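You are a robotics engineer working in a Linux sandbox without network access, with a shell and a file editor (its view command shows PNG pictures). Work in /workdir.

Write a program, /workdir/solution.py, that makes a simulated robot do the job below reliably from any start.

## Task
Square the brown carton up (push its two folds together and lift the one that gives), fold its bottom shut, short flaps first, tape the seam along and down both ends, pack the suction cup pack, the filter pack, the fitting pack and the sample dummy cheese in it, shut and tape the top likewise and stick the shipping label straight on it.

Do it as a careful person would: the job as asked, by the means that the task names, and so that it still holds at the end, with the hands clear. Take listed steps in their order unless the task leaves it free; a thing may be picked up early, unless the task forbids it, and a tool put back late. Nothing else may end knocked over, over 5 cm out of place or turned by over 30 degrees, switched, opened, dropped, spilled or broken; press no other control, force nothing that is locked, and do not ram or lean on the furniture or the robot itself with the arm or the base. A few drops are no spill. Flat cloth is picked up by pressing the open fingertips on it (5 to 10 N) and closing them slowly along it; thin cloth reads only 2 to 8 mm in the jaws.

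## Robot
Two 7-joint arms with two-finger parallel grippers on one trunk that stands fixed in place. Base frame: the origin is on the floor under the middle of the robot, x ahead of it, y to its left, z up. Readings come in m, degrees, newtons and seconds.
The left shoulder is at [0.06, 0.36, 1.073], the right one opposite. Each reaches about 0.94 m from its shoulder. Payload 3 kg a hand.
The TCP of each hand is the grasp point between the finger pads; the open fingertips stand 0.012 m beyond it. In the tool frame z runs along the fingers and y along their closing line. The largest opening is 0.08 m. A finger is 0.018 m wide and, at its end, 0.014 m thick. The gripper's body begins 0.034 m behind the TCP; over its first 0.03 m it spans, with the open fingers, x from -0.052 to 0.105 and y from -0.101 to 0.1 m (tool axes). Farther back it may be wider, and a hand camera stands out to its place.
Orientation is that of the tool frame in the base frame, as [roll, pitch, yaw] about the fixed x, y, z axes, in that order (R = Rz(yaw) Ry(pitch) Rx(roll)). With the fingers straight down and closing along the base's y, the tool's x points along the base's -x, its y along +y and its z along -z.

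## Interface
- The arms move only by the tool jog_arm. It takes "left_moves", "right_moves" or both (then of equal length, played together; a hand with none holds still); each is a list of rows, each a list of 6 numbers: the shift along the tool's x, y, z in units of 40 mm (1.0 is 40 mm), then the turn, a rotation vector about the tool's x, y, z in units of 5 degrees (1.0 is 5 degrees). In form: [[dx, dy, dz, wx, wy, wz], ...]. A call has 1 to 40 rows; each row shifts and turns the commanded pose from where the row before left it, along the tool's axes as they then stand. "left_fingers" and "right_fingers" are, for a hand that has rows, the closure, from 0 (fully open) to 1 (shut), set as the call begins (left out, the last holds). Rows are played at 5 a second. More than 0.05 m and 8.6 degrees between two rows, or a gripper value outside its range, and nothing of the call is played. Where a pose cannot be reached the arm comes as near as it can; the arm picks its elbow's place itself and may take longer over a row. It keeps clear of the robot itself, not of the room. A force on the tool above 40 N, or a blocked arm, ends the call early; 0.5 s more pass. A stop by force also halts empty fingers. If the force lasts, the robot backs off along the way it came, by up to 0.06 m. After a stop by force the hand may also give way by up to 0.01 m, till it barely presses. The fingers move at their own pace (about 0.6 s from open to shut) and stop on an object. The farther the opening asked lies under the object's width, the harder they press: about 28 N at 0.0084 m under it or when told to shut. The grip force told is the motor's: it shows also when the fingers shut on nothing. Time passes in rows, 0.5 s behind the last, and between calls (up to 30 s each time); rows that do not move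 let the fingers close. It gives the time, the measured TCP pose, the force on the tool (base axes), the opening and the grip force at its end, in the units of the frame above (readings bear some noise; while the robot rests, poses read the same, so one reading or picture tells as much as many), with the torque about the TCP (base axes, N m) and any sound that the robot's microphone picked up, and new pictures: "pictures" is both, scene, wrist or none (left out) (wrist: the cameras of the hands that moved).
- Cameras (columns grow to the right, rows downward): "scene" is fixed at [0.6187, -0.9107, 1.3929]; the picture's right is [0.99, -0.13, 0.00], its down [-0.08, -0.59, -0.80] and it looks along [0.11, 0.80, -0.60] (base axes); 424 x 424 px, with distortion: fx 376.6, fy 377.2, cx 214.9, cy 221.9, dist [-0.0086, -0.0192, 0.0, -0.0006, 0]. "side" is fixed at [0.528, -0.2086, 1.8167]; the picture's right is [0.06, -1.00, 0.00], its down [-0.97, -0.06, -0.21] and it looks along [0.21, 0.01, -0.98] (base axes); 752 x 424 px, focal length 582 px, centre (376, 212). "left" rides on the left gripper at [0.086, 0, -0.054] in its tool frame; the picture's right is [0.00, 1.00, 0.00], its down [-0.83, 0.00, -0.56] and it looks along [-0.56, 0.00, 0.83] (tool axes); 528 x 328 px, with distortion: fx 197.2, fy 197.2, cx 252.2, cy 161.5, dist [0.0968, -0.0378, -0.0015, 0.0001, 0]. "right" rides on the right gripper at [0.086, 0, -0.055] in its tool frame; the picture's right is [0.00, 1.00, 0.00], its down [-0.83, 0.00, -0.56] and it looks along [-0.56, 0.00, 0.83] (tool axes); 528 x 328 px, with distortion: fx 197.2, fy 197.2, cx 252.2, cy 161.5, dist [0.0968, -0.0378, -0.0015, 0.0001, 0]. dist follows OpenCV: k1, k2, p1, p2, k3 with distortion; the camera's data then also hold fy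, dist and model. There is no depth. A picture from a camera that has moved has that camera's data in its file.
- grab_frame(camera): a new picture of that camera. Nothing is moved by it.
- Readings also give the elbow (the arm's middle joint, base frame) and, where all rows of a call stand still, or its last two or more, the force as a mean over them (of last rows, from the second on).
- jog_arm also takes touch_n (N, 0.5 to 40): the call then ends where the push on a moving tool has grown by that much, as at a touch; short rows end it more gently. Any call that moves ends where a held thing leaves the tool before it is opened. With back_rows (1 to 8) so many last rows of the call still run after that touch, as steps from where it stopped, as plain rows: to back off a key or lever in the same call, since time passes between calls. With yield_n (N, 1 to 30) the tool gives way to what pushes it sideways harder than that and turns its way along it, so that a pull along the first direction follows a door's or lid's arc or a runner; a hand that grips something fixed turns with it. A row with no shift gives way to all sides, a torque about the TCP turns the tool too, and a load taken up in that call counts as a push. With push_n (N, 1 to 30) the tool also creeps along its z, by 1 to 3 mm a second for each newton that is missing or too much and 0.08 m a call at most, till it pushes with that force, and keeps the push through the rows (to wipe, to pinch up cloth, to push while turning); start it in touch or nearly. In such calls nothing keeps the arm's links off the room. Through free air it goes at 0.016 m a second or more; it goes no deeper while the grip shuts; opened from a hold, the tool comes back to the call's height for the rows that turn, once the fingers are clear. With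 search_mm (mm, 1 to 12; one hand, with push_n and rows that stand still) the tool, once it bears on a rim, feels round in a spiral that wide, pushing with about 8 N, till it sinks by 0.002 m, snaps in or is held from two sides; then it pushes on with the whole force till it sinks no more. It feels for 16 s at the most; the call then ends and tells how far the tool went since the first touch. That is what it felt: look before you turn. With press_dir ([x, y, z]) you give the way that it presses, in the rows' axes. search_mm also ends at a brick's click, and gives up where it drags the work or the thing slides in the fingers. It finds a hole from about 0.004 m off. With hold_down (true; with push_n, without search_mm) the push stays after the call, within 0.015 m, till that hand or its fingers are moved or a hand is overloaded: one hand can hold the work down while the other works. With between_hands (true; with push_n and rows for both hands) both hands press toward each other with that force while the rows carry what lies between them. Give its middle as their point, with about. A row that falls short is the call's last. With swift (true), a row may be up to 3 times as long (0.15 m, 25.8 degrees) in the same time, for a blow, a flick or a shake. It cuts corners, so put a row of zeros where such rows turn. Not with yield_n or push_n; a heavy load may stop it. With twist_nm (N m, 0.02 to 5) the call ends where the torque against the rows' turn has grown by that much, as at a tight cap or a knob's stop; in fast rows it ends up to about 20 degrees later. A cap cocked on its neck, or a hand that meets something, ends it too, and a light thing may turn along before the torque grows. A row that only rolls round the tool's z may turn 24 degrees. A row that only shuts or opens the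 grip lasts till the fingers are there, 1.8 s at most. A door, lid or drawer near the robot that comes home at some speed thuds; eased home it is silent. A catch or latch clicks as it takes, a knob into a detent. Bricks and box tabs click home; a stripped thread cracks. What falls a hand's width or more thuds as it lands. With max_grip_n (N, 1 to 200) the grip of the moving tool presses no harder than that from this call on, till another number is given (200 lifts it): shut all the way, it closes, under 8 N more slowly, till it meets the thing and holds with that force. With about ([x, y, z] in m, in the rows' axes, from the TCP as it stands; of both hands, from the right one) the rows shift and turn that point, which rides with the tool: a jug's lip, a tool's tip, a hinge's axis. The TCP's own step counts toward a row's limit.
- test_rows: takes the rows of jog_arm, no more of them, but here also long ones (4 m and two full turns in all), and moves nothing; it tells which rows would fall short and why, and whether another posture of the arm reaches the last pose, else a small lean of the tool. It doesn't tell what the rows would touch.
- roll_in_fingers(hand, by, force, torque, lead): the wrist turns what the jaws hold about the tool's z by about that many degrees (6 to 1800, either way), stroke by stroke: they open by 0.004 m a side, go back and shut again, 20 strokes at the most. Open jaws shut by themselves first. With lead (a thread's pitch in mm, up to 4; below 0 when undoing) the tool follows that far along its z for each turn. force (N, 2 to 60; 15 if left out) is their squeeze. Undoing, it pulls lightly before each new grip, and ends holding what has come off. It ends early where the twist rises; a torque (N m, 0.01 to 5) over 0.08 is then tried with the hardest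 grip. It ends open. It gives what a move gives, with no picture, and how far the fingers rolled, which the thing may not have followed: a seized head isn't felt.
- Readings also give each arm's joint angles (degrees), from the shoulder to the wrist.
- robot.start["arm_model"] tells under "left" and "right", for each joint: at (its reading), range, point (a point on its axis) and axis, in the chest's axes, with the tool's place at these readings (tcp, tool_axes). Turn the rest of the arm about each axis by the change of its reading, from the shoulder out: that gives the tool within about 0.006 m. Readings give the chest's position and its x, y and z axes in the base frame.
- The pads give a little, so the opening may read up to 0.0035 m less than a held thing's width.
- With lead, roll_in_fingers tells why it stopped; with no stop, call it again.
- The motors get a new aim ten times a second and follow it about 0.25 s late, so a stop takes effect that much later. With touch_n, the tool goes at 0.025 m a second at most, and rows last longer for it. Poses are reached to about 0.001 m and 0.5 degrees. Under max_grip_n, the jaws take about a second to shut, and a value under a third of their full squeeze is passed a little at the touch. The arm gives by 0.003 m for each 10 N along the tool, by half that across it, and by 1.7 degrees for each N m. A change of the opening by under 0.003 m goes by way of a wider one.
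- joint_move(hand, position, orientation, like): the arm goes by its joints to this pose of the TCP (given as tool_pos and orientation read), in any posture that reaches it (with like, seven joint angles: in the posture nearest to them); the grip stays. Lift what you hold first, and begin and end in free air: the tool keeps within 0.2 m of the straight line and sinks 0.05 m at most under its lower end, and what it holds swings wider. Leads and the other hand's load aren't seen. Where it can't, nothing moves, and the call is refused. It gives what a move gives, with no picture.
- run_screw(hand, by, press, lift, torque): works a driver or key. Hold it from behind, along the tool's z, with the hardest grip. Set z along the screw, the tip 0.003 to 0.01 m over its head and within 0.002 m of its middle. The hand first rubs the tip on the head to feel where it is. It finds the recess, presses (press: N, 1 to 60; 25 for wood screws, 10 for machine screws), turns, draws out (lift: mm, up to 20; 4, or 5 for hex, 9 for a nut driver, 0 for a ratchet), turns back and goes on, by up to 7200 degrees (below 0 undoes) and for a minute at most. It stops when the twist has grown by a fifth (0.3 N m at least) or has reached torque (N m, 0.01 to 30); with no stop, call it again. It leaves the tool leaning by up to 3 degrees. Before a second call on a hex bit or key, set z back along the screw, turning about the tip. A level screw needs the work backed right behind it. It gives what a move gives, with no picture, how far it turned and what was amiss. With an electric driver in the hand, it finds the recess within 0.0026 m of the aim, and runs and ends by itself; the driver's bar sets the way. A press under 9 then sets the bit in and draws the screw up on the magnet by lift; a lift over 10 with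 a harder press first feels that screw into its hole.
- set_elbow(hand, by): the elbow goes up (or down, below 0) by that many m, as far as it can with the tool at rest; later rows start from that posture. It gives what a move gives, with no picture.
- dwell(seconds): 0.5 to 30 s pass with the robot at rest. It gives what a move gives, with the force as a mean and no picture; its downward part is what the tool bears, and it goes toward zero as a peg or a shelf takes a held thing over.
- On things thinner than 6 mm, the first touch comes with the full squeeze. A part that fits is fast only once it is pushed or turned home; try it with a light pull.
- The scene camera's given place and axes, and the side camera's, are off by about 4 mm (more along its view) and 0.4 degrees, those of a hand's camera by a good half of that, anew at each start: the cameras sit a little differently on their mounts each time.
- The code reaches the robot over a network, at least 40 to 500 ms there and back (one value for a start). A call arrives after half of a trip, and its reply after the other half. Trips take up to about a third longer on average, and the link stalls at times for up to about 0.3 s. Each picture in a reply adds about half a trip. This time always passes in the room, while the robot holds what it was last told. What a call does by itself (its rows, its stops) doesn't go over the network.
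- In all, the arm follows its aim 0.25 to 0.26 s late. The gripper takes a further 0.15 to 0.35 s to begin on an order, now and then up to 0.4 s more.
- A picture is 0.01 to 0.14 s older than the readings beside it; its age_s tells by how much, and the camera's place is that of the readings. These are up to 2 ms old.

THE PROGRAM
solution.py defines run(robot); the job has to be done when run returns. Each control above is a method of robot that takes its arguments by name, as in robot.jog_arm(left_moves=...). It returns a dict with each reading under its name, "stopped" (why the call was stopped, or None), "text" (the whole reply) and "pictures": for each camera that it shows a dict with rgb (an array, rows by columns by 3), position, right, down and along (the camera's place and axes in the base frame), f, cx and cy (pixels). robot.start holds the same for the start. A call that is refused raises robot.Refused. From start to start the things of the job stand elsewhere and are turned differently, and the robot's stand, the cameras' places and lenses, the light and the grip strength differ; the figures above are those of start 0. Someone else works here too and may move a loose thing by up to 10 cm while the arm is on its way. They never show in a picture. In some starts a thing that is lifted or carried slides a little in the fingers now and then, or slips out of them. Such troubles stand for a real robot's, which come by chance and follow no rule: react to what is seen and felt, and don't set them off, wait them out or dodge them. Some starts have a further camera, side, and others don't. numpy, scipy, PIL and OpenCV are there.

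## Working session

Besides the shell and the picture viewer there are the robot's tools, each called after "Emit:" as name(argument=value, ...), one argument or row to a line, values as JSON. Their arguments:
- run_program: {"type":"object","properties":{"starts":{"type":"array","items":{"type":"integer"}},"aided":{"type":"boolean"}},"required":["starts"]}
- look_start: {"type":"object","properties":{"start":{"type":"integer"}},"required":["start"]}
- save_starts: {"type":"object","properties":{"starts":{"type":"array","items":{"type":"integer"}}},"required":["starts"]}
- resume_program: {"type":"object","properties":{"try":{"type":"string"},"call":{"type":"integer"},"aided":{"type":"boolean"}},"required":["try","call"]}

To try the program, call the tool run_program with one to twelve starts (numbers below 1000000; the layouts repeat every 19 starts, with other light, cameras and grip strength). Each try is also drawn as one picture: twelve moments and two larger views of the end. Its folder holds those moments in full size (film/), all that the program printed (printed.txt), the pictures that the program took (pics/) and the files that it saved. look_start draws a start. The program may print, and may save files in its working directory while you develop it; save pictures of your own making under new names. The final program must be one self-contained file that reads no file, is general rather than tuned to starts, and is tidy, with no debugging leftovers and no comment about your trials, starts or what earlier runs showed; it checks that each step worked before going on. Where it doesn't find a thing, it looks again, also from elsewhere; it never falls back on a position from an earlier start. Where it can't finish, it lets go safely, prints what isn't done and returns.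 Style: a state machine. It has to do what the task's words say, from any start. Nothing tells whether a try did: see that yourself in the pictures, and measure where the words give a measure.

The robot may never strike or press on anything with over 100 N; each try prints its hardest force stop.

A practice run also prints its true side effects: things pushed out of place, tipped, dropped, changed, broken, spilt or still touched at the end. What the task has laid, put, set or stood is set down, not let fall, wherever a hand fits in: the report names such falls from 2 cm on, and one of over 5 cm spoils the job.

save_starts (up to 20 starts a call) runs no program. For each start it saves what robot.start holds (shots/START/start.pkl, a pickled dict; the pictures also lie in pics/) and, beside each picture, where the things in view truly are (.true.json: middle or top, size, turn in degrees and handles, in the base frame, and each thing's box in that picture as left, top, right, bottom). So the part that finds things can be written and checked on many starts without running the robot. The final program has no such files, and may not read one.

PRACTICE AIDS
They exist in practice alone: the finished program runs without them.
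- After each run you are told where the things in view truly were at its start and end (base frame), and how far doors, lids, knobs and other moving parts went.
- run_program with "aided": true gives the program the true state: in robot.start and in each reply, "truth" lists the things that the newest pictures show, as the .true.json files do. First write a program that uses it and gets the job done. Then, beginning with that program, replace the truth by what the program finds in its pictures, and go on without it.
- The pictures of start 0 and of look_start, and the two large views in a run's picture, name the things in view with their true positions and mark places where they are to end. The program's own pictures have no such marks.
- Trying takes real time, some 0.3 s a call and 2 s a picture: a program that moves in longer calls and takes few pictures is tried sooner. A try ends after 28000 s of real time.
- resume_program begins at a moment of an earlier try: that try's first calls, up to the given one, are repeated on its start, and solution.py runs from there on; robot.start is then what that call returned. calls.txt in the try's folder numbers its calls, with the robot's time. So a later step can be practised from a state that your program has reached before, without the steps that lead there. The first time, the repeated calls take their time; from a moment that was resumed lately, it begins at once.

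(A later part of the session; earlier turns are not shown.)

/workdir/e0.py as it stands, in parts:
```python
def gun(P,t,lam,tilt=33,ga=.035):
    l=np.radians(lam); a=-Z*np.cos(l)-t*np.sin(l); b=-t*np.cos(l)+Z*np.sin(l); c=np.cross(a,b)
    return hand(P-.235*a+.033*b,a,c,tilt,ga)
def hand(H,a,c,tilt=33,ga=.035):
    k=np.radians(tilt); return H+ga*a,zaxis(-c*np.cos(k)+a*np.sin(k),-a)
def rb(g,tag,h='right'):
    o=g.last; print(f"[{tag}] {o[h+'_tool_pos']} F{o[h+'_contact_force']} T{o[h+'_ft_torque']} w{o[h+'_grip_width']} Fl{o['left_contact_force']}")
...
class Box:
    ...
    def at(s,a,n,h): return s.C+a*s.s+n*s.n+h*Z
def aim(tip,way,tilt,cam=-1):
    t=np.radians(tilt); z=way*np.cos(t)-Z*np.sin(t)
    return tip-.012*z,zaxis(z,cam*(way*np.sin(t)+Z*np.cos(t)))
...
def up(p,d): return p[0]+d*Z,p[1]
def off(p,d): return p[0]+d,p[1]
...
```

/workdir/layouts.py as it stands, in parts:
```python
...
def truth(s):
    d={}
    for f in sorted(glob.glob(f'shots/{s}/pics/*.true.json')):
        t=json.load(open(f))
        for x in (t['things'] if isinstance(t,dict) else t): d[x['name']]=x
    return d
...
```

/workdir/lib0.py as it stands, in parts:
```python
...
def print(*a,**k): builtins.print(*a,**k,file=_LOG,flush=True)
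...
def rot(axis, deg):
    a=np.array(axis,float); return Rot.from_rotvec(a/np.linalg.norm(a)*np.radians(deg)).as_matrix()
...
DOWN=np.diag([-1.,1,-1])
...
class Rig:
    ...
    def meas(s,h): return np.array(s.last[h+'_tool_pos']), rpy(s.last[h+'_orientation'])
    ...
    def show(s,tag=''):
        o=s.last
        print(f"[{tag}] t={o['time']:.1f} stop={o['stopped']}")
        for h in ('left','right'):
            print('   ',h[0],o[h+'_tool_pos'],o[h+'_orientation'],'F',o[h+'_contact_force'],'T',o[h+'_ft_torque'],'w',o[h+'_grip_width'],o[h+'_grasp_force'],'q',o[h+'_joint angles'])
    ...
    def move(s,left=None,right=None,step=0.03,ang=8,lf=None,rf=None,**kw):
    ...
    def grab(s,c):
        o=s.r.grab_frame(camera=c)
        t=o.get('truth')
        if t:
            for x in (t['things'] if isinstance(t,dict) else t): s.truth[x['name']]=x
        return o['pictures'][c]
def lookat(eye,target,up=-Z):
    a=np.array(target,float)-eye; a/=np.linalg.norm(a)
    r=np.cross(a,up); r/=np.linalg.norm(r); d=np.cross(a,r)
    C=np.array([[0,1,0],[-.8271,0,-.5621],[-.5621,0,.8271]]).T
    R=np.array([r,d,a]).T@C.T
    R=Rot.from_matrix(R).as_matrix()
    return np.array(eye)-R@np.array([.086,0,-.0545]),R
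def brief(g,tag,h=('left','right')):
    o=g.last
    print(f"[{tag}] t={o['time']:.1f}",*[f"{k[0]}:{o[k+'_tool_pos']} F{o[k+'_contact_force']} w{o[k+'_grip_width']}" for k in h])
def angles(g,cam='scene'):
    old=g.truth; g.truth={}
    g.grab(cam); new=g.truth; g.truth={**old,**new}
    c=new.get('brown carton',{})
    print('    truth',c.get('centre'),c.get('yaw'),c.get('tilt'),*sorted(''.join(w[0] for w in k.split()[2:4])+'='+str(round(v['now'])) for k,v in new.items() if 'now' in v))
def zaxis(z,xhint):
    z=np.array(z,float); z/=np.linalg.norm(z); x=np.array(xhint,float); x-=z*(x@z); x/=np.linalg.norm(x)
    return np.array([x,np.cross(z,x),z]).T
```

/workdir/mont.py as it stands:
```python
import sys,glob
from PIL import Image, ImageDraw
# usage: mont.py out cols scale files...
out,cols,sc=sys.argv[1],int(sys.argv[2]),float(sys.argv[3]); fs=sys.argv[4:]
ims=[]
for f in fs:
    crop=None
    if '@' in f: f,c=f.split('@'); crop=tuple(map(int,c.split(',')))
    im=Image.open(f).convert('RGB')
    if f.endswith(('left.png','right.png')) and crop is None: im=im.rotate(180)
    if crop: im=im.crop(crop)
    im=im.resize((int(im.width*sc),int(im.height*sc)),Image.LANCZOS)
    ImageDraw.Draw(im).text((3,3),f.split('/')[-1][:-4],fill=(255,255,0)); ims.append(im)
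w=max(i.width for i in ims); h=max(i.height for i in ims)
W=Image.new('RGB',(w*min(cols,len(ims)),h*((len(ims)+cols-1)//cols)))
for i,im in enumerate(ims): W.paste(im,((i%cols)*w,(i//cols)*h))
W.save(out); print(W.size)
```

Emit:
resume_program(
  try="024_start2",
  call=207,
  aided=true,
)

```text
start 2: the program ran to its end; ended at 394 s after 24 calls; force stops 0; side effects: sp carton front bottom is still touched; sp gun is still touched; picture: runs/026_start2/film.png
truly, at the start (base frame, m): brown carton middle [0.665, -0.135, 0.742], turned -91.0 degrees; suction cup pack middle [0.629, 0.198, 0.758], turned 148.0 degrees; brown carton inside top [0.623, -0.134, 0.818], turned -91.0 degrees; filter pack middle [0.646, 0.057, 0.76], turned 95.0 degrees; fitting pack middle [0.74, 0.186, 0.754], turned 160.0 degrees; sample dummy cheese middle [0.776, 0.021, 0.758], turned -95.0 degrees; shipping label middle [0.87, 0.115, 0.815], turned -90.0 degrees; brown carton back bottom flap middle [0.576, -0.283, 0.751], turned to 0.0 degrees (shut 90.0, open 0.0); brown carton right bottom flap middle [0.579, -0.313, 0.744], turned to -0.0 degrees (shut 90.0, open 0.0); brown carton front bottom flap middle [0.579, -0.133, 0.742], turned to 0.0 degrees (shut 90.0, open 0.0); brown carton left bottom flap middle [0.584, -0.103, 0.748], turned to 0.0 degrees (shut 90.0, open 0.0); brown carton back wall middle [0.662, -0.285, 0.751], turned to 178.0 degrees (shut 90.0, open 0.0); brown carton right wall middle [0.662, -0.315, 0.744], turned to 2.0 degrees (shut 90.0, open 0.0); brown carton left wall middle [0.666, -0.105, 0.748], turned to 2.0 degrees (shut 90.0, open 0.0); brown carton back top flap middle [0.749, -0.287, 0.751], turned to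 0.0 degrees (shut 90.0, open 0.0); brown carton right top flap middle [0.744, -0.317, 0.744], turned to -0.0 degrees (shut 90.0, open 0.0)
truly, at the end (base frame, m): brown carton middle [0.697, -0.098, 0.864], turned 180.0 degrees; suction cup pack middle [0.629, 0.198, 0.758], turned 148.0 degrees; brown carton inside top [0.696, -0.175, 0.906], turned 180.0 degrees; filter pack middle [0.646, 0.057, 0.76], turned 95.0 degrees; fitting pack middle [0.74, 0.186, 0.754], turned 160.0 degrees; sample dummy cheese middle [0.776, 0.021, 0.758], turned -95.0 degrees; shipping label middle [0.87, 0.115, 0.815], turned -90.0 degrees; brown carton front bottom flap middle [0.697, -0.136, 0.912], turned to 90.1 degrees (shut 90.0, open 0.0); blue tape gun middle [0.485, -0.165, 0.977], turned 1.0 degrees; brown carton left bottom flap middle [0.762, -0.174, 0.908], turned to 89.8 degrees (shut 90.0, open 0.0); brown carton right bottom flap middle [0.625, -0.176, 0.908], turned to 89.8 degrees (shut 90.0, open 0.0); brown carton back bottom flap middle [0.69, -0.213, 0.912], turned to 90.0 degrees (shut 90.0, open 0.0); brown carton left wall middle [0.8, -0.175, 0.864], turned to 87.6 degrees (shut 90.0, open 0.0); brown carton right wall middle [0.586, -0.174, 0.864], turned to 87.6 degrees (shut 90.0, open 0.0); brown carton front top flap middle [0.697, -0.096, 0.778], turned to -2.9 degrees (shut 90.0, open 0.0); brown carton back wall middle [0.69, -0.251, 0.864], turned to 92.4 degrees (shut 90.0, open 0.0)
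truly, parts that move: brown carton back bottom flap turns from 90 (shut) to 0 (open) degrees: 0 at the start, 0 to 90.3 on the way, 90 at the end; brown carton right bottom flap turns from 90 (shut) to 0 (open) degrees: -0 at the start, -0 to 90 on the way, 89.8 at the end; brown carton front bottom flap turns from 90 (shut) to 0 (open) degrees: 0 at the start, 0 to 90.3 on the way, 90.1 at the end; brown carton left bottom flap turns from 90 (shut) to 0 (open) degrees: 0 at the start, 0 to 90 on the way, 89.8 at the end; brown carton back wall turns from 90 (shut) to 0 (open) degrees: 178 at the start, 92.4 to 178 on the way, 92.4 at the end; brown carton right wall turns from 90 (shut) to 0 (open) degrees: 2 at the start, 2 to 87.6 on the way, 87.6 at the end; brown carton left wall turns from 90 (shut) to 0 (open) degrees: 2 at the start, 2 to 87.6 on the way, 87.6 at the end; brown carton back top flap turns from 90 (shut) to 0 (open) degrees: 0 at the start, -0.3 to 0 on the way, -0.3 at the end
```

```bash
cd /workdir; d=$(ls -d runs/*|tail -1); cat $d/log.txt; python mont.py v/a.png 4 3 $(ls $d/pics/*scene.png|tail -2|sed 's/$/@100,160,240,310/')
```

```text
[start] [0.4715, -0.1682, 1.0883] F[-0.7, 0.7, 0.4] T[-0.1, -0.21, 0.0] w0.0219 Fl[-1.1, 1.0, 13.1]
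[lean] [0.4363, -0.1669, 1.0669] F[-0.3, 0.3, -3.2] T[-0.03, 0.32, -0.04] w0.0219 Fl[-1.7, 1.1, 13.0]
[edge] [0.4249, -0.1676, 1.0655] F[-0.5, -0.5, -4.4] T[0.01, 0.32, 0.01] w0.0219 Fl[-1.5, 1.4, 13.2]
[edge] [0.4204, -0.1677, 1.0541] F[0.2, -0.5, -3.9] T[-0.03, 0.32, 0.0] w0.0219 Fl[-1.0, 2.9, 13.4]
[down0.5] [0.4198, -0.1671, 1.0498] F[0.8, -0.4, -4.8] T[-0.01, 0.31, -0.02] w0.0219 Fl[-1.4, 1.8, 13.5]
[down1] [0.4198, -0.1675, 1.0445] F[-0.4, -0.8, -5.0] T[-0.02, 0.34, -0.01] w0.0219 Fl[0.1, 1.4, 12.8]
[down1.5] [0.4196, -0.1674, 1.0398] F[-0.4, -0.8, -3.9] T[0.03, 0.34, 0.02] w0.0219 Fl[-1.3, 1.0, 13.6]
[down2] [0.4189, -0.1676, 1.0346] F[1.5, 0.3, -4.4] T[0.02, 0.33, 0.0] w0.0219 Fl[-0.6, 3.0, 14.0]
[down3] [0.4189, -0.1681, 1.0248] F[0.7, -0.4, -4.4] T[-0.02, 0.31, -0.01] w0.0219 Fl[-0.7, 0.6, 13.6]
[down4] [0.4192, -0.1677, 1.0141] F[-0.6, -0.5, -4.5] T[-0.02, 0.36, 0.0] w0.0219 Fl[-1.4, 0.7, 13.6]
[down6] [0.4188, -0.1678, 0.9947] F[0.3, 0.1, -5.2] T[-0.01, 0.37, 0.04] w0.0219 Fl[-1.4, 1.1, 13.7]
STOP stopped in row 3 (right hand): the force on the tool changed by as much as was asked; the 
[touch] [0.4279, -0.1685, 0.9939] F[-0.2, -0.6, -4.5] T[-0.03, 0.3, 0.0] w0.0223 Fl[-1.3, 1.5, 13.2]
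[-0.0077 -0.0005 -0.0018]
[roll6] [0.4282, -0.1681, 0.9958] F[-2.7, -0.3, -3.5] T[0.0, 0.59, -0.01] w0.0223 Fl[-1.0, 1.1, 13.4]
[roll5] [0.4285, -0.1683, 1.0058] F[-2.2, -0.2, -5.1] T[0.0, 0.66, -0.03] w0.0223 Fl[-1.3, 1.8, 14.5]
[roll4] [0.4279, -0.1681, 1.0157] F[-1.9, -0.4, -3.4] T[0.03, 0.54, 0.0] w0.0223 Fl[-1.8, 1.1, 14.4]
[roll3] [0.4277, -0.168, 1.0255] F[-2.1, 0.6, -3.1] T[-0.06, 0.51, -0.03] w0.0223 Fl[-1.7, 0.5, 14.3]
[roll2] [0.429, -0.1673, 1.0358] F[-1.5, 0.3, -6.4] T[0.01, 0.73, -0.04] w0.0223 Fl[-1.0, 0.5, 14.3]
[roll1] [0.4284, -0.1674, 1.0459] F[-2.1, 1.0, -4.1] T[-0.01, 0.69, -0.08] w0.0223 Fl[-1.2, 0.9, 14.1]
   >> heard: rip
[roll2] [0.4283, -0.1668, 1.0361] F[-2.7, -0.2, -3.6] T[-0.02, 0.6, -0.06] w0.0223 Fl[-0.9, 0.6, 14.8]
   >> heard: rip
[roll3] [0.4283, -0.1673, 1.0264] F[-3.6, -0.1, -3.2] T[0.04, 0.61, -0.02] w0.0223 Fl[-1.3, 0.4, 15.0]
[roll4] [0.4283, -0.1683, 1.0157] F[-1.4, 0.0, -2.7] T[0.08, 0.63, 0.01] w0.0223 Fl[-0.9, 0.6, 14.7]
[roll5] [0.4284, -0.1675, 1.0054] F[-2.7, 0.9, -5.2] T[0.01, 0.64, -0.03] w0.0223 Fl[-0.6, 0.5, 14.8]
[roll6] [0.4284, -0.1673, 0.9962] F[-3.7, 0.1, -3.3] T[-0.03, 0.55, 0.0] w0.0223 Fl[-0.2, 0.5, 13.6]
(840, 450)
```

View /workdir/v/a.png

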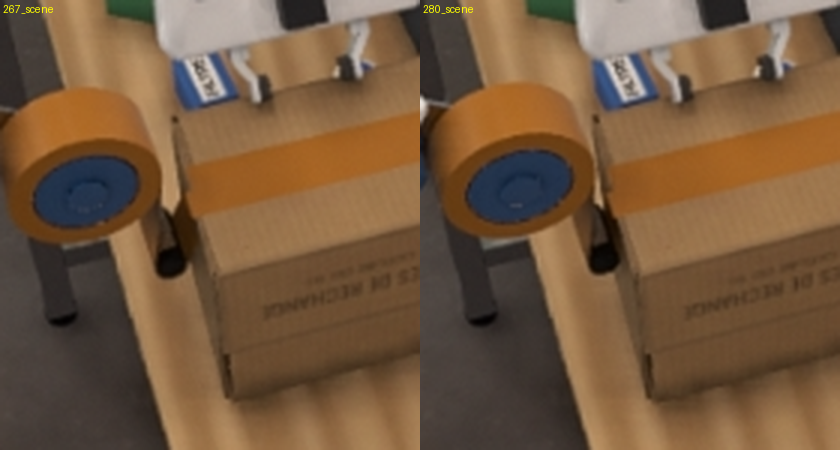

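```bash
cd /workdir; tail -1 runs/026_start2/calls.txt; cat > e1.py <<'EOF'
def run(robot):
    g=Rig(robot); B=Box([.692,-.168],0,.912); t=-B.s; K=40; e=np.array([-.0025,0,0]); L=55
    def go(P,lam,tag,n=2,**k): g.move(right=[gun(P+e,t,lam,K)]*n,step=.006,ang=3,**k); rb(g,tag)
    E=B.at(-.109,0,.002); x=-.0045
    for k in (6,4,2,3,4,5,6): go(E+x*X-.01*k*Z,L,'roll%g'%k)
    P=E+x*X-.06*Z
    for l in (48,42,38,34,30,26,22,18):
        f=np.radians(90-l); d=max(0,-.013*np.cos(f)+.0265*np.sin(f)-.012)
        go(P+d*t,l,'cut%d'%l,touch_n=12)
    g.grab('scene')
    for k in (.5,1,2,4): go(P+(d+.01*k)*t,l,'away')
    g.grab('scene')
EOF
cat lib0.py e0.py e1.py > solution.py
```

```text
231 393.6 s grab_frame
```

Emit:
resume_program(
  try="026_start2",
  call=231,
  aided=true,
)

```text
start 2: the program ran to its end; ended at 424 s after 21 calls; force stops 0; side effects: sp carton front bottom is still touched; sp gun is still touched; picture: runs/027_start2/film.png
truly, at the start (base frame, m): brown carton middle [0.665, -0.135, 0.742], turned -91.0 degrees; suction cup pack middle [0.629, 0.198, 0.758], turned 148.0 degrees; brown carton inside top [0.623, -0.134, 0.818], turned -91.0 degrees; filter pack middle [0.646, 0.057, 0.76], turned 95.0 degrees; fitting pack middle [0.74, 0.186, 0.754], turned 160.0 degrees; sample dummy cheese middle [0.776, 0.021, 0.758], turned -95.0 degrees; shipping label middle [0.87, 0.115, 0.815], turned -90.0 degrees; brown carton back bottom flap middle [0.576, -0.283, 0.751], turned to 0.0 degrees (shut 90.0, open 0.0); brown carton right bottom flap middle [0.579, -0.313, 0.744], turned to -0.0 degrees (shut 90.0, open 0.0); brown carton front bottom flap middle [0.579, -0.133, 0.742], turned to 0.0 degrees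 (shut 90.0, open 0.0); brown carton left bottom flap middle [0.584, -0.103, 0.748], turned to 0.0 degrees (shut 90.0, open 0.0); brown carton back wall middle [0.662, -0.285, 0.751], turned to 178.0 degrees (shut 90.0, open 0.0); brown carton right wall middle [0.662, -0.315, 0.744], turned to 2.0 degrees (shut 90.0, open 0.0); brown carton left wall middle [0.666, -0.105, 0.748], turned to 2.0 degrees (shut 90.0, open 0.0); brown carton back top flap middle [0.749, -0.287, 0.751], turned to 0.0 degrees (shut 90.0, open 0.0); brown carton right top flap middle [0.744, -0.317, 0.744], turned to -0.0 degrees (shut 90.0, open 0.0)
truly, at the end (base frame, m): brown carton middle [0.698, -0.097, 0.864], turned -180.0 degrees; suction cup pack middle [0.629, 0.198, 0.758], turned 148.0 degrees; brown carton inside top [0.698, -0.174, 0.906], turned -180.0 degrees; filter pack middle [0.646, 0.057, 0.76], turned 95.0 degrees; fitting pack middle [0.74, 0.186, 0.754], turned 160.0 degrees; shipping label middle [0.87, 0.115, 0.815], turned -90.0 degrees; brown carton front bottom flap middle [0.698, -0.135, 0.912], turned to 90.0 degrees (shut 90.0, open 0.0); blue tape gun middle [0.53, -0.168, 1.005], turned -2.0 degrees; brown carton left bottom flap middle [0.764, -0.173, 0.908], turned to 89.7 degrees (shut 90.0, open 0.0); brown carton right bottom flap middle [0.626, -0.175, 0.908], turned to 89.7 degrees (shut 90.0, open 0.0); brown carton back bottom flap middle [0.692, -0.213, 0.912], turned to 90.0 degrees (shut 90.0, open 0.0); brown carton left wall middle [0.802, -0.174, 0.864], turned to 87.7 degrees (shut 90.0, open 0.0); brown carton right wall middle [0.588, -0.174, 0.864], turned to 87.7 degrees (shut 90.0, open 0.0); brown carton front top flap middle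 [0.698, -0.096, 0.778], turned to -2.2 degrees (shut 90.0, open 0.0); brown carton back wall middle [0.692, -0.251, 0.864], turned to 92.3 degrees (shut 90.0, open 0.0); brown carton right top flap middle [0.588, -0.174, 0.781], turned to 0.0 degrees (shut 90.0, open 0.0)
truly, parts that move: brown carton back bottom flap turns from 90 (shut) to 0 (open) degrees: 0 at the start, 0 to 90.3 on the way, 90 at the end; brown carton right bottom flap turns from 90 (shut) to 0 (open) degrees: -0 at the start, -0 to 90 on the way, 89.7 at the end; brown carton front bottom flap turns from 90 (shut) to 0 (open) degrees: 0 at the start, 0 to 90.2 on the way, 90 at the end; brown carton left bottom flap turns from 90 (shut) to 0 (open) degrees: 0 at the start, 0 to 90 on the way, 89.7 at the end; brown carton back wall turns from 90 (shut) to 0 (open) degrees: 178 at the start, 92.3 to 178 on the way, 92.3 at the end; brown carton right wall turns from 90 (shut) to 0 (open) degrees: 2 at the start, 2 to 87.7 on the way, 87.7 at the end; brown carton left wall turns from 90 (shut) to 0 (open) degrees: 2 at the start, 2 to 87.7 on the way, 87.7 at the end; brown carton back top flap turns from 90 (shut) to 0 (open) degrees: 0 at the start, 0 to 0 on the way, 0 at the end
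```

```bash
cd /workdir; d=$(ls -d runs/*|tail -1); cat $d/log.txt; python mont.py v/a.png 4 3 $(ls $d/pics/*scene.png|tail -2|sed 's/$/@100,160,240,310/')
```

```text
[roll6] [0.4306, -0.1669, 0.9953] F[-5.1, -0.2, -3.0] T[0.06, 0.81, -0.01] w0.0221 Fl[-0.3, -0.3, 14.0]
[roll4] [0.4303, -0.167, 1.0148] F[-2.8, 0.4, -4.1] T[0.05, 0.66, -0.01] w0.0221 Fl[-0.4, 0.3, 14.2]
[roll2] [0.4306, -0.1679, 1.0351] F[-2.1, -0.1, -5.2] T[0.02, 0.74, -0.04] w0.0222 Fl[-0.5, 0.5, 14.7]
[roll3] [0.4302, -0.1677, 1.0256] F[-3.1, -0.3, -3.1] T[-0.01, 0.65, -0.04] w0.0222 Fl[0.2, -0.2, 15.3]
[roll4] [0.4304, -0.1683, 1.0155] F[-2.8, 0.6, -2.9] T[0.03, 0.57, 0.0] w0.0222 Fl[-0.7, -0.1, 14.2]
   >> heard: rip
[roll5] [0.4311, -0.1682, 1.0058] F[-3.7, -0.2, -4.1] T[0.07, 0.7, -0.05] w0.0222 Fl[0.8, 1.1, 13.4]
[roll6] [0.4306, -0.1687, 0.9956] F[-2.2, -0.3, -3.9] T[-0.02, 0.64, -0.06] w0.0222 Fl[0.6, 0.5, 14.6]
[cut48] [0.4486, -0.1684, 1.0119] F[-3.1, 1.0, -4.0] T[-0.02, 0.77, -0.07] w0.0222 Fl[0.1, 0.3, 14.7]
   >> heard: snap
[cut42] [0.4662, -0.168, 1.0233] F[-2.9, 0.0, -3.8] T[-0.04, 0.72, -0.08] w0.0222 Fl[-0.1, 0.7, 14.8]
[cut38] [0.4775, -0.1682, 1.0321] F[-5.9, -0.3, -3.2] T[-0.02, 0.8, -0.11] w0.0222 Fl[-0.1, 0.8, 14.3]
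[cut34] [0.4871, -0.1681, 1.0393] F[-7.4, 0.0, 0.0] T[-0.02, 0.82, -0.13] w0.0223 Fl[1.6, 1.2, 13.9]
[cut30] [0.498, -0.1681, 1.0453] F[-8.4, 0.7, 2.4] T[-0.06, 0.85, -0.13] w0.0225 Fl[2.2, -0.9, 13.8]
[cut26] [0.5097, -0.1682, 1.052] F[-9.6, 0.0, 3.7] T[0.03, 0.86, -0.02] w0.0226 Fl[2.6, 0.1, 13.7]
[cut22] [0.5222, -0.1685, 1.0581] F[-11.9, 0.6, 8.4] T[0.02, 0.94, 0.02] w0.0232 Fl[3.4, 0.2, 12.4]
[cut18] [0.5339, -0.1679, 1.0616] F[-12.2, 1.7, 13.4] T[0.0, 0.97, -0.04] w0.0237 Fl[3.7, -0.2, 13.6]
[away] [0.5301, -0.1684, 1.0588] F[-7.8, 1.2, 6.0] T[-0.03, 0.73, 0.02] w0.0237 Fl[3.0, 0.9, 14.1]
[away] [0.5262, -0.1684, 1.057] F[-4.1, 0.3, 0.7] T[-0.03, 0.39, -0.02] w0.0234 Fl[2.1, -0.2, 13.8]
[away] [0.5172, -0.1686, 1.055] F[-0.9, -0.1, -4.0] T[-0.03, 0.22, -0.01] w0.0222 Fl[1.8, 0.4, 13.8]
[away] [0.496, -0.1687, 1.0541] F[-0.4, -0.5, -3.9] T[0.02, 0.18, -0.01] w0.0222 Fl[0.9, 0.0, 14.5]
(840, 450)
```

View /workdir/v/a.png

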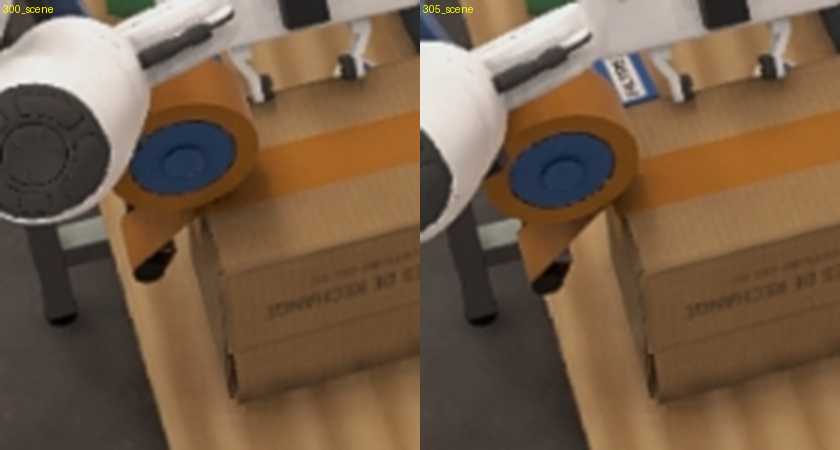

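```bash
cd /workdir; tail -1 runs/027_start2/calls.txt; cat > e1.py <<'EOF'
def run(robot):
    g=Rig(robot); B=Box([.695,-.174],0,.912); t=-B.s; K=40
    H=np.array([.655,-.62,.769]); a=rot(Z,10)@X
    p=g.meas('right'); l=g.meas('left')
    g.move(left=up(l,.05),right=off(p,np.array([-.03,-.05,.08])))
    T=hand(H,a,Z,K)
    g.move(right=[off(up(p,.1),-.25*Y),up(T,.15),up(T,.05)]); rb(g,'above'); g.grab('scene'); print(g.truth.get('blue tape gun'))
    T2=hand(H,a,Z,30)
    g.move(right=up(T,-.01),touch_n=3,step=.005); rb(g,'down'); g.grab('scene'); print(g.truth.get('blue tape gun'))
    p=g.meas('right'); g.move(right=[p]*4,rf=.3); g.move(right=up(p,.12)); g.grab('scene'); print(g.truth.get('blue tape gun'))
    l=g.meas('left'); g.move(left=[off(l,np.array([-.1,.1,.05])),lookat(np.array([.43,-.17,.9]),B.at(-.11,0,-.03))]); g.grab('left')
    g.move(left=off(g.meas('left'),np.array([0,.3,.15])))
    g.move(right=[lookat(np.array([.86,-.3,1.0]),B.at(.11,0,-.03))]); g.grab('right'); rb(g,'look')
EOF
cat lib0.py e0.py e1.py > solution.py
```

```text
252 423.9 s grab_frame
```

Emit:
resume_program(
  try="027_start2",
  call=252,
  aided=true,
)

```text
start 2: the program ran to its end; ended at 455 s after 13 calls; force stops 0; side effects: none; picture: runs/028_start2/film.png
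truly, at the start (base frame, m): brown carton middle [0.665, -0.135, 0.742], turned -91.0 degrees; suction cup pack middle [0.629, 0.198, 0.758], turned 148.0 degrees; brown carton inside top [0.623, -0.134, 0.818], turned -91.0 degrees; filter pack middle [0.646, 0.057, 0.76], turned 95.0 degrees; fitting pack middle [0.74, 0.186, 0.754], turned 160.0 degrees; sample dummy cheese middle [0.776, 0.021, 0.758], turned -95.0 degrees; shipping label middle [0.87, 0.115, 0.815], turned -90.0 degrees; brown carton back bottom flap middle [0.576, -0.283, 0.751], turned to 0.0 degrees (shut 90.0, open 0.0); brown carton right bottom flap middle [0.579, -0.313, 0.744], turned to -0.0 degrees (shut 90.0, open 0.0); brown carton front bottom flap middle [0.579, -0.133, 0.742], turned to 0.0 degrees (shut 90.0, open 0.0); brown carton left bottom flap middle [0.584, -0.103, 0.748], turned to 0.0 degrees (shut 90.0, open 0.0); brown carton back wall middle [0.662, -0.285, 0.751], turned to 178.0 degrees (shut 90.0, open 0.0); brown carton right wall middle [0.662, -0.315, 0.744], turned to 2.0 degrees (shut 90.0, open 0.0); brown carton left wall middle [0.666, -0.105, 0.748], turned to 2.0 degrees (shut 90.0, open 0.0); brown carton back top flap middle [0.749, -0.287, 0.751], turned to 0.0 degrees (shut 90.0, open 0.0); brown carton right top flap middle [0.744, -0.317, 0.744], turned to -0.0 degrees (shut 90.0, open 0.0)
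truly, at the end (base frame, m): brown carton middle [0.697, -0.097, 0.864], turned -180.0 degrees; suction cup pack middle [0.629, 0.198, 0.758], turned 148.0 degrees; brown carton inside top [0.697, -0.174, 0.906], turned -180.0 degrees; filter pack middle [0.646, 0.057, 0.76], turned 95.0 degrees; fitting pack middle [0.74, 0.186, 0.754], turned 160.0 degrees; sample dummy cheese middle [0.776, 0.021, 0.758], turned -95.0 degrees; shipping label middle [0.87, 0.115, 0.815], turned -90.0 degrees; brown carton left bottom flap middle [0.763, -0.173, 0.908], turned to 89.7 degrees (shut 90.0, open 0.0); brown carton left wall middle [0.801, -0.174, 0.864], turned to 87.7 degrees (shut 90.0, open 0.0); brown carton back bottom flap middle [0.691, -0.213, 0.912], turned to 90.0 degrees (shut 90.0, open 0.0); brown carton front bottom flap middle [0.697, -0.135, 0.912], turned to 90.0 degrees (shut 90.0, open 0.0); brown carton back wall middle [0.691, -0.251, 0.864], turned to 92.3 degrees (shut 90.0, open 0.0); brown carton left top flap middle [0.802, -0.174, 0.782], turned to -1.0 degrees (shut 90.0, open 0.0); brown carton right bottom flap middle [0.626, -0.175, 0.908], turned to 89.7 degrees (shut 90.0, open 0.0); brown carton back top flap middle [0.691, -0.25, 0.778], turned to 1.2 degrees (shut 90.0, open 0.0); brown carton front top flap middle [0.697, -0.096, 0.778], turned to -1.7 degrees (shut 90.0, open 0.0)
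truly, parts that move: brown carton back bottom flap turns from 90 (shut) to 0 (open) degrees: 0 at the start, 0 to 90.1 on the way, 90 at the end; brown carton right bottom flap turns from 90 (shut) to 0 (open) degrees: -0 at the start, -0 to 89.8 on the way, 89.7 at the end; brown carton front bottom flap turns from 90 (shut) to 0 (open) degrees: 0 at the start, 0 to 90.1 on the way, 90 at the end; brown carton left bottom flap turns from 90 (shut) to 0 (open) degrees: 0 at the start, 0 to 89.8 on the way, 89.7 at the end; brown carton back wall turns from 90 (shut) to 0 (open) degrees: 178 at the start, 92.3 to 178 on the way, 92.3 at the end; brown carton right wall turns from 90 (shut) to 0 (open) degrees: 2 at the start, 2 to 87.7 on the way, 87.7 at the end; brown carton left wall turns from 90 (shut) to 0 (open) degrees: 2 at the start, 2 to 87.7 on the way, 87.7 at the end; brown carton back top flap turns from 90 (shut) to 0 (open) degrees: 0 at the start, 0 to 1.2 on the way, 1.2 at the end
```

```bash
cd /workdir; d=$(ls -d runs/*|tail -1); cat $d/log.txt; python mont.py v/a.png 3 1 $(ls $d/pics/*scene.png|tail -1) $(ls $d/pics/*left.png|tail -1) $(ls $d/pics/*right.png|tail -1)
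```

```text
[above] [0.6903, -0.6143, 0.82] F[0.3, 1.3, -4.2] T[-0.11, 0.31, 0.01] w0.0218 Fl[-0.2, 0.4, -0.6]
{'name': 'blue tape gun', 'centre': [0.744, -0.587, 0.818], 'size': [0.307, 0.125, 0.058], 'yaw': 10.0, 'tilt': 1, 'foot_top_z': [0.784, 0.851], 'handles': [[0.655, -0.621, 0.82]]}
STOP stopped in row 11 (right hand): the force on the tool changed by as much as was asked; the
[down] [0.6896, -0.6137, 0.7734] F[-0.4, 0.0, -3.4] T[-0.12, 0.27, 0.06] w0.022 Fl[0.1, -0.2, 0.0]
{'name': 'blue tape gun', 'centre': [0.743, -0.587, 0.771], 'size': [0.307, 0.125, 0.058], 'yaw': 10.0, 'tilt': 1, 'foot_top_z': [0.74, 0.803], 'handles': [[0.654, -0.62, 0.773]]}
{'name': 'blue tape gun', 'centre': [0.742, -0.588, 0.769], 'size': [0.307, 0.125, 0.058], 'yaw': 11.0, 'tilt': 0, 'foot_top_z': [0.74, 0.798], 'handles': [[0.654, -0.622, 0.769]]}
[look] [0.8237, -0.211, 0.97] F[-0.2, 0.3, -0.1] T[0.0, 0.04, -0.02] w0.0558 Fl[0.4, -0.3, 0.7]
(1584, 424)
```

View /workdir/v/a.png

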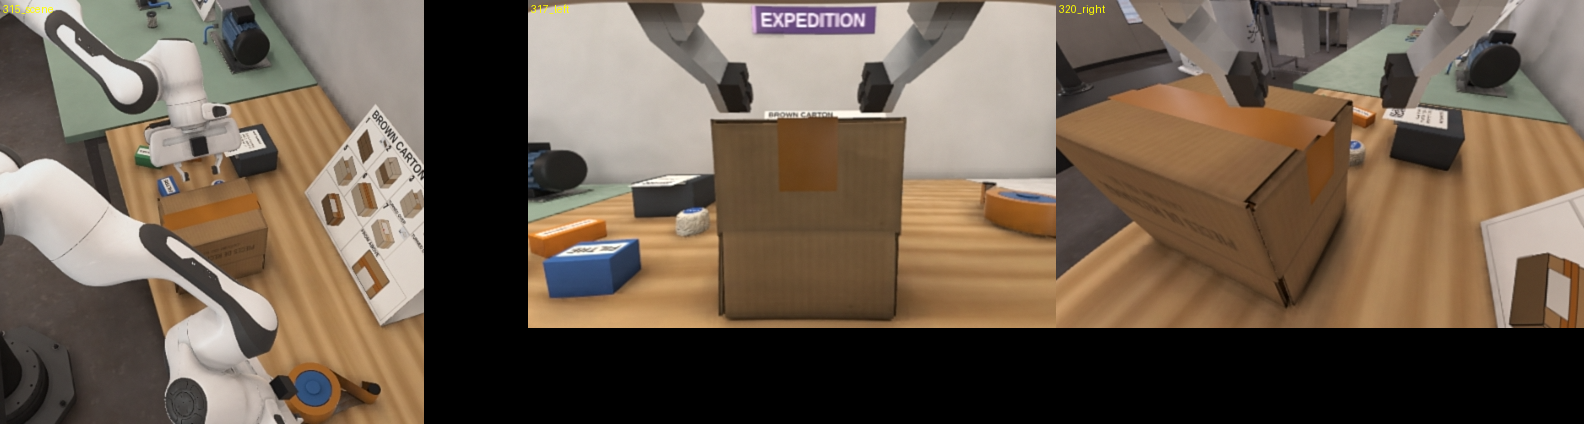

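```bash
cd /workdir; tail -1 runs/028_start2/calls.txt; cat >> e0.py <<'EOF'
def wallpose(C,B,side,tilt,psi,half):
    t=np.radians(tilt); w=-side*B.n; p,R=aim(-w*(half+.009*abs(np.sin(t))),w,tilt); Q=rot(B.n,psi)
    return C+Q@p,Q@R
EOF
cat > e1.py <<'EOF'
def run(robot):
    g=Rig(robot); B=Box([.694,-.174],0,.912); C=B.at(0,0,-.047)
    W=lambda s,t,psi,h,C=C: wallpose(C,B,s,t,psi,h)
    g.move(right=[up(g.meas('right'),.05),up(W(-1,40,0,.12),.12)],left=[g.meas('left'),up(W(1,40,0,.12),.12)],lf=0,rf=0)
    g.move(right=W(-1,40,0,.1),left=W(1,40,0,.1)); brief(g,'pre')
    g.move(right=W(-1,40,0,.07),left=W(1,40,0,.07),touch_n=5,step=.004); brief(g,'touch')
    h=.079+((g.meas('left')[0]-W(1,40,0,.079)[0])@B.n-(g.meas('right')[0]-W(-1,40,0,.079)[0])@B.n)/2; print(h)
    h-=.002
    def go(L,tag): g.move(right=[W(-1,t,p,h,C+dz*Z) for t,p,dz in L],left=[W(1,t,p,h,C+dz*Z) for t,p,dz in L],ang=6,step=.02); brief(g,tag); angles(g)
    go([(40,0,0)]*2,'squeeze')
    go([(40-4*i,0,.01*i) for i in range(11)],'lift')
    go([(0,6*i,.1) for i in range(16)],'90'); g.show()
    go([(0,90+6*i,.1) for i in range(16)],'180'); g.show()
    go([(-4*i,180,.1-.016*i) for i in range(11)],'low')
    L=[(-40,180,-.09)]; g.move(right=[W(-1,t,p,h,C+dz*Z) for t,p,dz in L],left=[W(1,t,p,h,C+dz*Z) for t,p,dz in L],step=.004,touch_n=2); brief(g,'down'); angles(g)
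    l,r=g.meas('left'),g.meas('right')
    g.move(left=[off(l,.02*Y),off(l,.04*Y+.15*Z)],right=[off(r,-.02*Y),off(r,-.04*Y+.15*Z)]); angles(g)
EOF
cat lib0.py e0.py e1.py > solution.py
```

```text
265 454.6 s grab_frame
```

Emit:
resume_program(
  try="028_start2",
  call=265,
  aided=true,
)

```text
start 2: the program ran to its end; ended at 485 s after 17 calls; force stops 0; side effects: none; picture: runs/029_start2/film.png
truly, at the start (base frame, m): brown carton middle [0.665, -0.135, 0.742], turned -91.0 degrees; suction cup pack middle [0.629, 0.198, 0.758], turned 148.0 degrees; brown carton inside top [0.623, -0.134, 0.818], turned -91.0 degrees; filter pack middle [0.646, 0.057, 0.76], turned 95.0 degrees; fitting pack middle [0.74, 0.186, 0.754], turned 160.0 degrees; sample dummy cheese middle [0.776, 0.021, 0.758], turned -95.0 degrees; shipping label middle [0.87, 0.115, 0.815], turned -90.0 degrees; brown carton back bottom flap middle [0.576, -0.283, 0.751], turned to 0.0 degrees (shut 90.0, open 0.0); brown carton right bottom flap middle [0.579, -0.313, 0.744], turned to -0.0 degrees (shut 90.0, open 0.0); brown carton front bottom flap middle [0.579, -0.133, 0.742], turned to 0.0 degrees (shut 90.0, open 0.0); brown carton left bottom flap middle [0.584, -0.103, 0.748], turned to 0.0 degrees (shut 90.0, open 0.0); brown carton back wall middle [0.662, -0.285, 0.751], turned to 178.0 degrees (shut 90.0, open 0.0); brown carton right wall middle [0.662, -0.315, 0.744], turned to 2.0 degrees (shut 90.0, open 0.0); brown carton left wall middle [0.666, -0.105, 0.748], turned to 2.0 degrees (shut 90.0, open 0.0); brown carton back top flap middle [0.749, -0.287, 0.751], turned to 0.0 degrees (shut 90.0, open 0.0); brown carton right top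 flap middle [0.744, -0.317, 0.744], turned to -0.0 degrees (shut 90.0, open 0.0)
truly, at the end (base frame, m): brown carton middle [0.688, -0.097, 0.79], turned 0.0 degrees; suction cup pack middle [0.629, 0.198, 0.758], turned 148.0 degrees; brown carton inside top [0.688, -0.174, 0.748], turned 0.0 degrees; filter pack middle [0.646, 0.057, 0.76], turned 95.0 degrees; fitting pack middle [0.74, 0.186, 0.754], turned 160.0 degrees; shipping label middle [0.87, 0.115, 0.815], turned -90.0 degrees; brown carton front top flap middle [0.688, -0.098, 0.876], turned to 1.1 degrees (shut 90.0, open 0.0); brown carton back top flap middle [0.694, -0.25, 0.877], turned to 1.1 degrees (shut 90.0, open 0.0); brown carton back wall middle [0.694, -0.251, 0.79], turned to 92.3 degrees (shut 90.0, open 0.0); brown carton right top flap middle [0.798, -0.174, 0.872], turned to 0.0 degrees (shut 90.0, open 0.0); brown carton left top flap middle [0.584, -0.174, 0.872], turned to -1.0 degrees (shut 90.0, open 0.0); brown carton front bottom flap middle [0.688, -0.136, 0.742], turned to 90.0 degrees (shut 90.0, open 0.0); brown carton back bottom flap middle [0.694, -0.213, 0.742], turned to 89.9 degrees (shut 90.0, open 0.0); brown carton right wall middle [0.798, -0.174, 0.79], turned to 87.7 degrees (shut 90.0, open 0.0); brown carton left wall middle [0.584, -0.175, 0.79], turned to 87.7 degrees (shut 90.0, open 0.0); brown carton right bottom flap middle [0.76, -0.176, 0.746], turned to 89.7 degrees (shut 90.0, open 0.0)
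truly, parts that move: brown carton back bottom flap turns from 90 (shut) to 0 (open) degrees: 0 at the start, 0 to 90 on the way, 89.9 at the end; brown carton right bottom flap turns from 90 (shut) to 0 (open) degrees: -0 at the start, -0 to 89.7 on the way, 89.7 at the end; brown carton front bottom flap turns from 90 (shut) to 0 (open) degrees: 0 at the start, 0 to 90 on the way, 90 at the end; brown carton left bottom flap turns from 90 (shut) to 0 (open) degrees: 0 at the start, 0 to 89.7 on the way, 89.7 at the end; brown carton back wall turns from 90 (shut) to 0 (open) degrees: 178 at the start, 92.3 to 178 on the way, 92.3 at the end; brown carton right wall turns from 90 (shut) to 0 (open) degrees: 2 at the start, 2 to 87.7 on the way, 87.7 at the end; brown carton left wall turns from 90 (shut) to 0 (open) degrees: 2 at the start, 2 to 87.7 on the way, 87.7 at the end; brown carton back top flap turns from 90 (shut) to 0 (open) degrees: 0 at the start, 0 to 5.8 on the way, 1.1 at the end
```

```bash
cd /workdir; d=$(ls -d runs/*|tail -1); cat $d/log.txt; python mont.py v/a.png 4 1 $(ls $d/pics/*scene.png|tail -7|sed 's/$/@50,60,370,380/')
```

```text
[pre] t=459.4 l:[0.693, -0.0606, 0.8726] F[0.5, 1.6, -0.3] w0.0797 r:[0.693, -0.2892, 0.8722] F[0.3, -0.5, 0.1] w0.0799
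STOP stopped in row 7 (left hand): the force on the tool changed by as much as was asked; the c
[touch] t=461.7 l:[0.6932, -0.081, 0.8726] F[-0.1, 0.3, 1.2] w0.0797 r:[0.694, -0.2686, 0.8734] F[-1.2, -1.1, 0.1] w0.08
0.0788223781953934
[squeeze] t=462.9 l:[0.6944, -0.0807, 0.8727] F[-1.3, 3.1, 0.7] w0.0797 r:[0.6951, -0.2679, 0.873] F[-1.0, -3.8, 1.4] w0.0799
    truth [0.698, -0.097, 0.864] 180.0 90 bb=90 bt=0 bw=92 fb=90 ft=0 lb=90 lw=88 rb=90 rt=0 rw=88
[lift] t=466.5 l:[0.6938, -0.0826, 0.9646] F[1.1, 5.9, 0.1] w0.0797 r:[0.6939, -0.2641, 0.9654] F[0.8, -5.0, -0.1] w0.08
    truth [0.698, -0.096, 0.966] 180.0 90 bb=90 bt=0 bw=92 fb=90 ft=0 lb=90 lw=88 rb=90 rt=0 rw=88
[90] t=471.2 l:[0.6936, -0.0831, 0.9647] F[0.5, 4.3, -0.4] w0.0797 r:[0.695, -0.2646, 0.9646] F[0.2, -5.1, -1.1] w0.08
    truth [0.694, -0.097, 0.961] 9.0 90 bb=90 bt=0 bw=92 fb=90 ft=0 lb=90 lw=88 rb=90 rt=0 rw=88
[] t=471.2 stop=None
    l [0.6936, -0.0831, 0.9647] [-90.0, 0.2, -180.0] F [0.5, 4.3, -0.4] T [-0.05, 0.04, 0.02] w 0.0797 0.1 q [155.4, -79.2, -106.9, 90.9, 40.6, 31.4, -33.8]
    r [0.695, -0.2646, 0.9646] [90.0, 0.1, 179.9] F [0.2, -5.1, -1.1] T [-0.01, -0.07, 0.0] w 0.08 0.1 q [1.3, 41.6, -15.2, 97.2, 89.1, 104.2, -48.9]
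[180] t=476.1 l:[0.6931, -0.0831, 0.9631] F[0.6, 4.9, -0.1] w0.0797 r:[0.6943, -0.2649, 0.9639] F[-0.2, -5.7, -1.9] w0.08
    truth [0.689, -0.097, 0.962] 0.0 89 bb=90 bt=0 bw=92 fb=90 ft=0 lb=90 lw=88 rb=90 rt=0 rw=88
[] t=476.1 stop=None
    l [0.6931, -0.0831, 0.9631] [128.7, -89.8, -38.5] F [0.6, 4.9, -0.1] T [-0.03, 0.01, 0.01] w 0.0797 0.1 q [160.1, -69.0, -116.8, 89.2, 58.3, 38.5, 48.5]
    r [0.6943, -0.2649, 0.9639] [22.3, -89.9, -112.2] F [-0.2, -5.7, -1.9] T [-0.06, -0.02, 0.08] w 0.08 0.2 q [1.6, 41.9, -15.6, 97.0, 89.2, 104.7, 41.1]
[low] t=479.6 l:[0.6934, -0.0802, 0.8121] F[-0.9, 4.0, 1.1] w0.0797 r:[0.6939, -0.2674, 0.8124] F[-0.3, -4.1, -0.2] w0.08
    truth [0.69, -0.097, 0.796] 0.0 90 bb=90 bt=6 bw=92 fb=90 ft=7 lb=90 lt=-1 lw=88 rb=90 rt=0 rw=88
STOP stopped in row 3 (left hand): the force on the tool changed by as much as was asked; the c
[down] t=481.4 l:[0.6935, -0.08, 0.8071] F[-0.5, 3.1, -0.9] w0.0797 r:[0.6935, -0.2674, 0.8073] F[-0.2, -3.9, -0.3] w0.08
    truth [0.689, -0.097, 0.792] 0.0 90 bb=90 bt=5 bw=92 fb=90 ft=6 lb=90 lt=-1 lw=88 rb=90 rt=0 rw=88
    truth [0.688, -0.097, 0.79] 0.0 90 bb=90 bt=1 bw=92 fb=90 ft=1 lt=-1 lw=88 rb=90 rt=0 rw=88
(1280, 640)
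```

View /workdir/v/a.png

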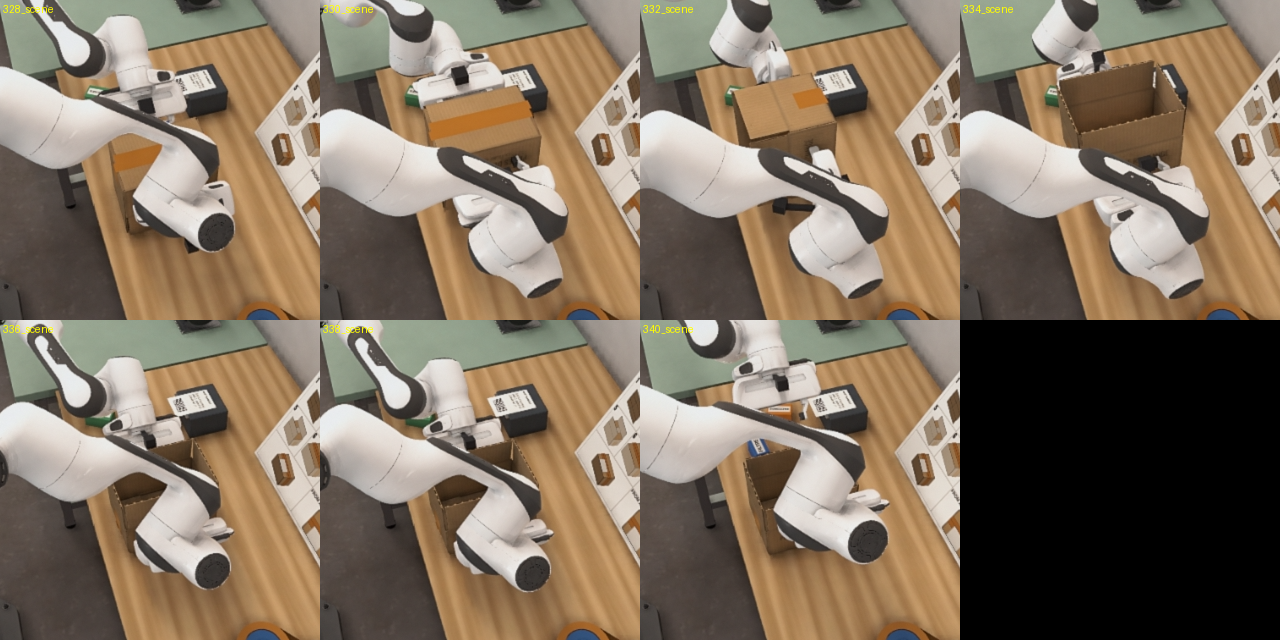

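```bash
cd /workdir; tail -1 runs/029_start2/calls.txt; cat > e1.py <<'EOF'
def pinch(P,d,pitch):
    k=np.radians(pitch); return P,zaxis(d*np.cos(k)-Z*np.sin(k),np.cross(Z,d))
def run(robot):
    g=Rig(robot); g.show(); Lc=np.array([.87,.115,.815]); d=X; E=Lc-.057*d
    g.move(right=(np.array([.55,-.45,1.05]),DOWN))
    V=lookat(np.array([.8,.24,.85]),E+.02*d-.01*Z)
    g.move(left=[up(V,.15),V]); g.grab('left'); g.show()
    g.move(left=up(V,.15))
    P=pinch(E+.008*d,d,38)
    g.move(left=[off(P,-.05*d+.1*Z),off(P,-.04*d)],lf=.5); g.grab('left'); g.show()
    W=lookat(np.array([.80,-.03,.86]),E+.02*d); g.move(right=[up(W,.2),up(W,.1),W]); 
    g.move(left=P,step=.01,touch_n=4); rb(g,'in','left'); g.grab('right')
    g.move(left=[P]*6,lf=1); rb(g,'shut','left'); g.grab('right'); print(g.truth.get('shipping label'))
    for k in (1,2,4,7,10):
        g.move(left=off(P,k*.01*(-.5*d+.85*Z)),step=.005); rb(g,'pull','left'); g.grab('right'); print(g.truth.get('shipping label'))
EOF
cat lib0.py e0.py e1.py > solution.py
```

```text
282 484.3 s grab_frame
```

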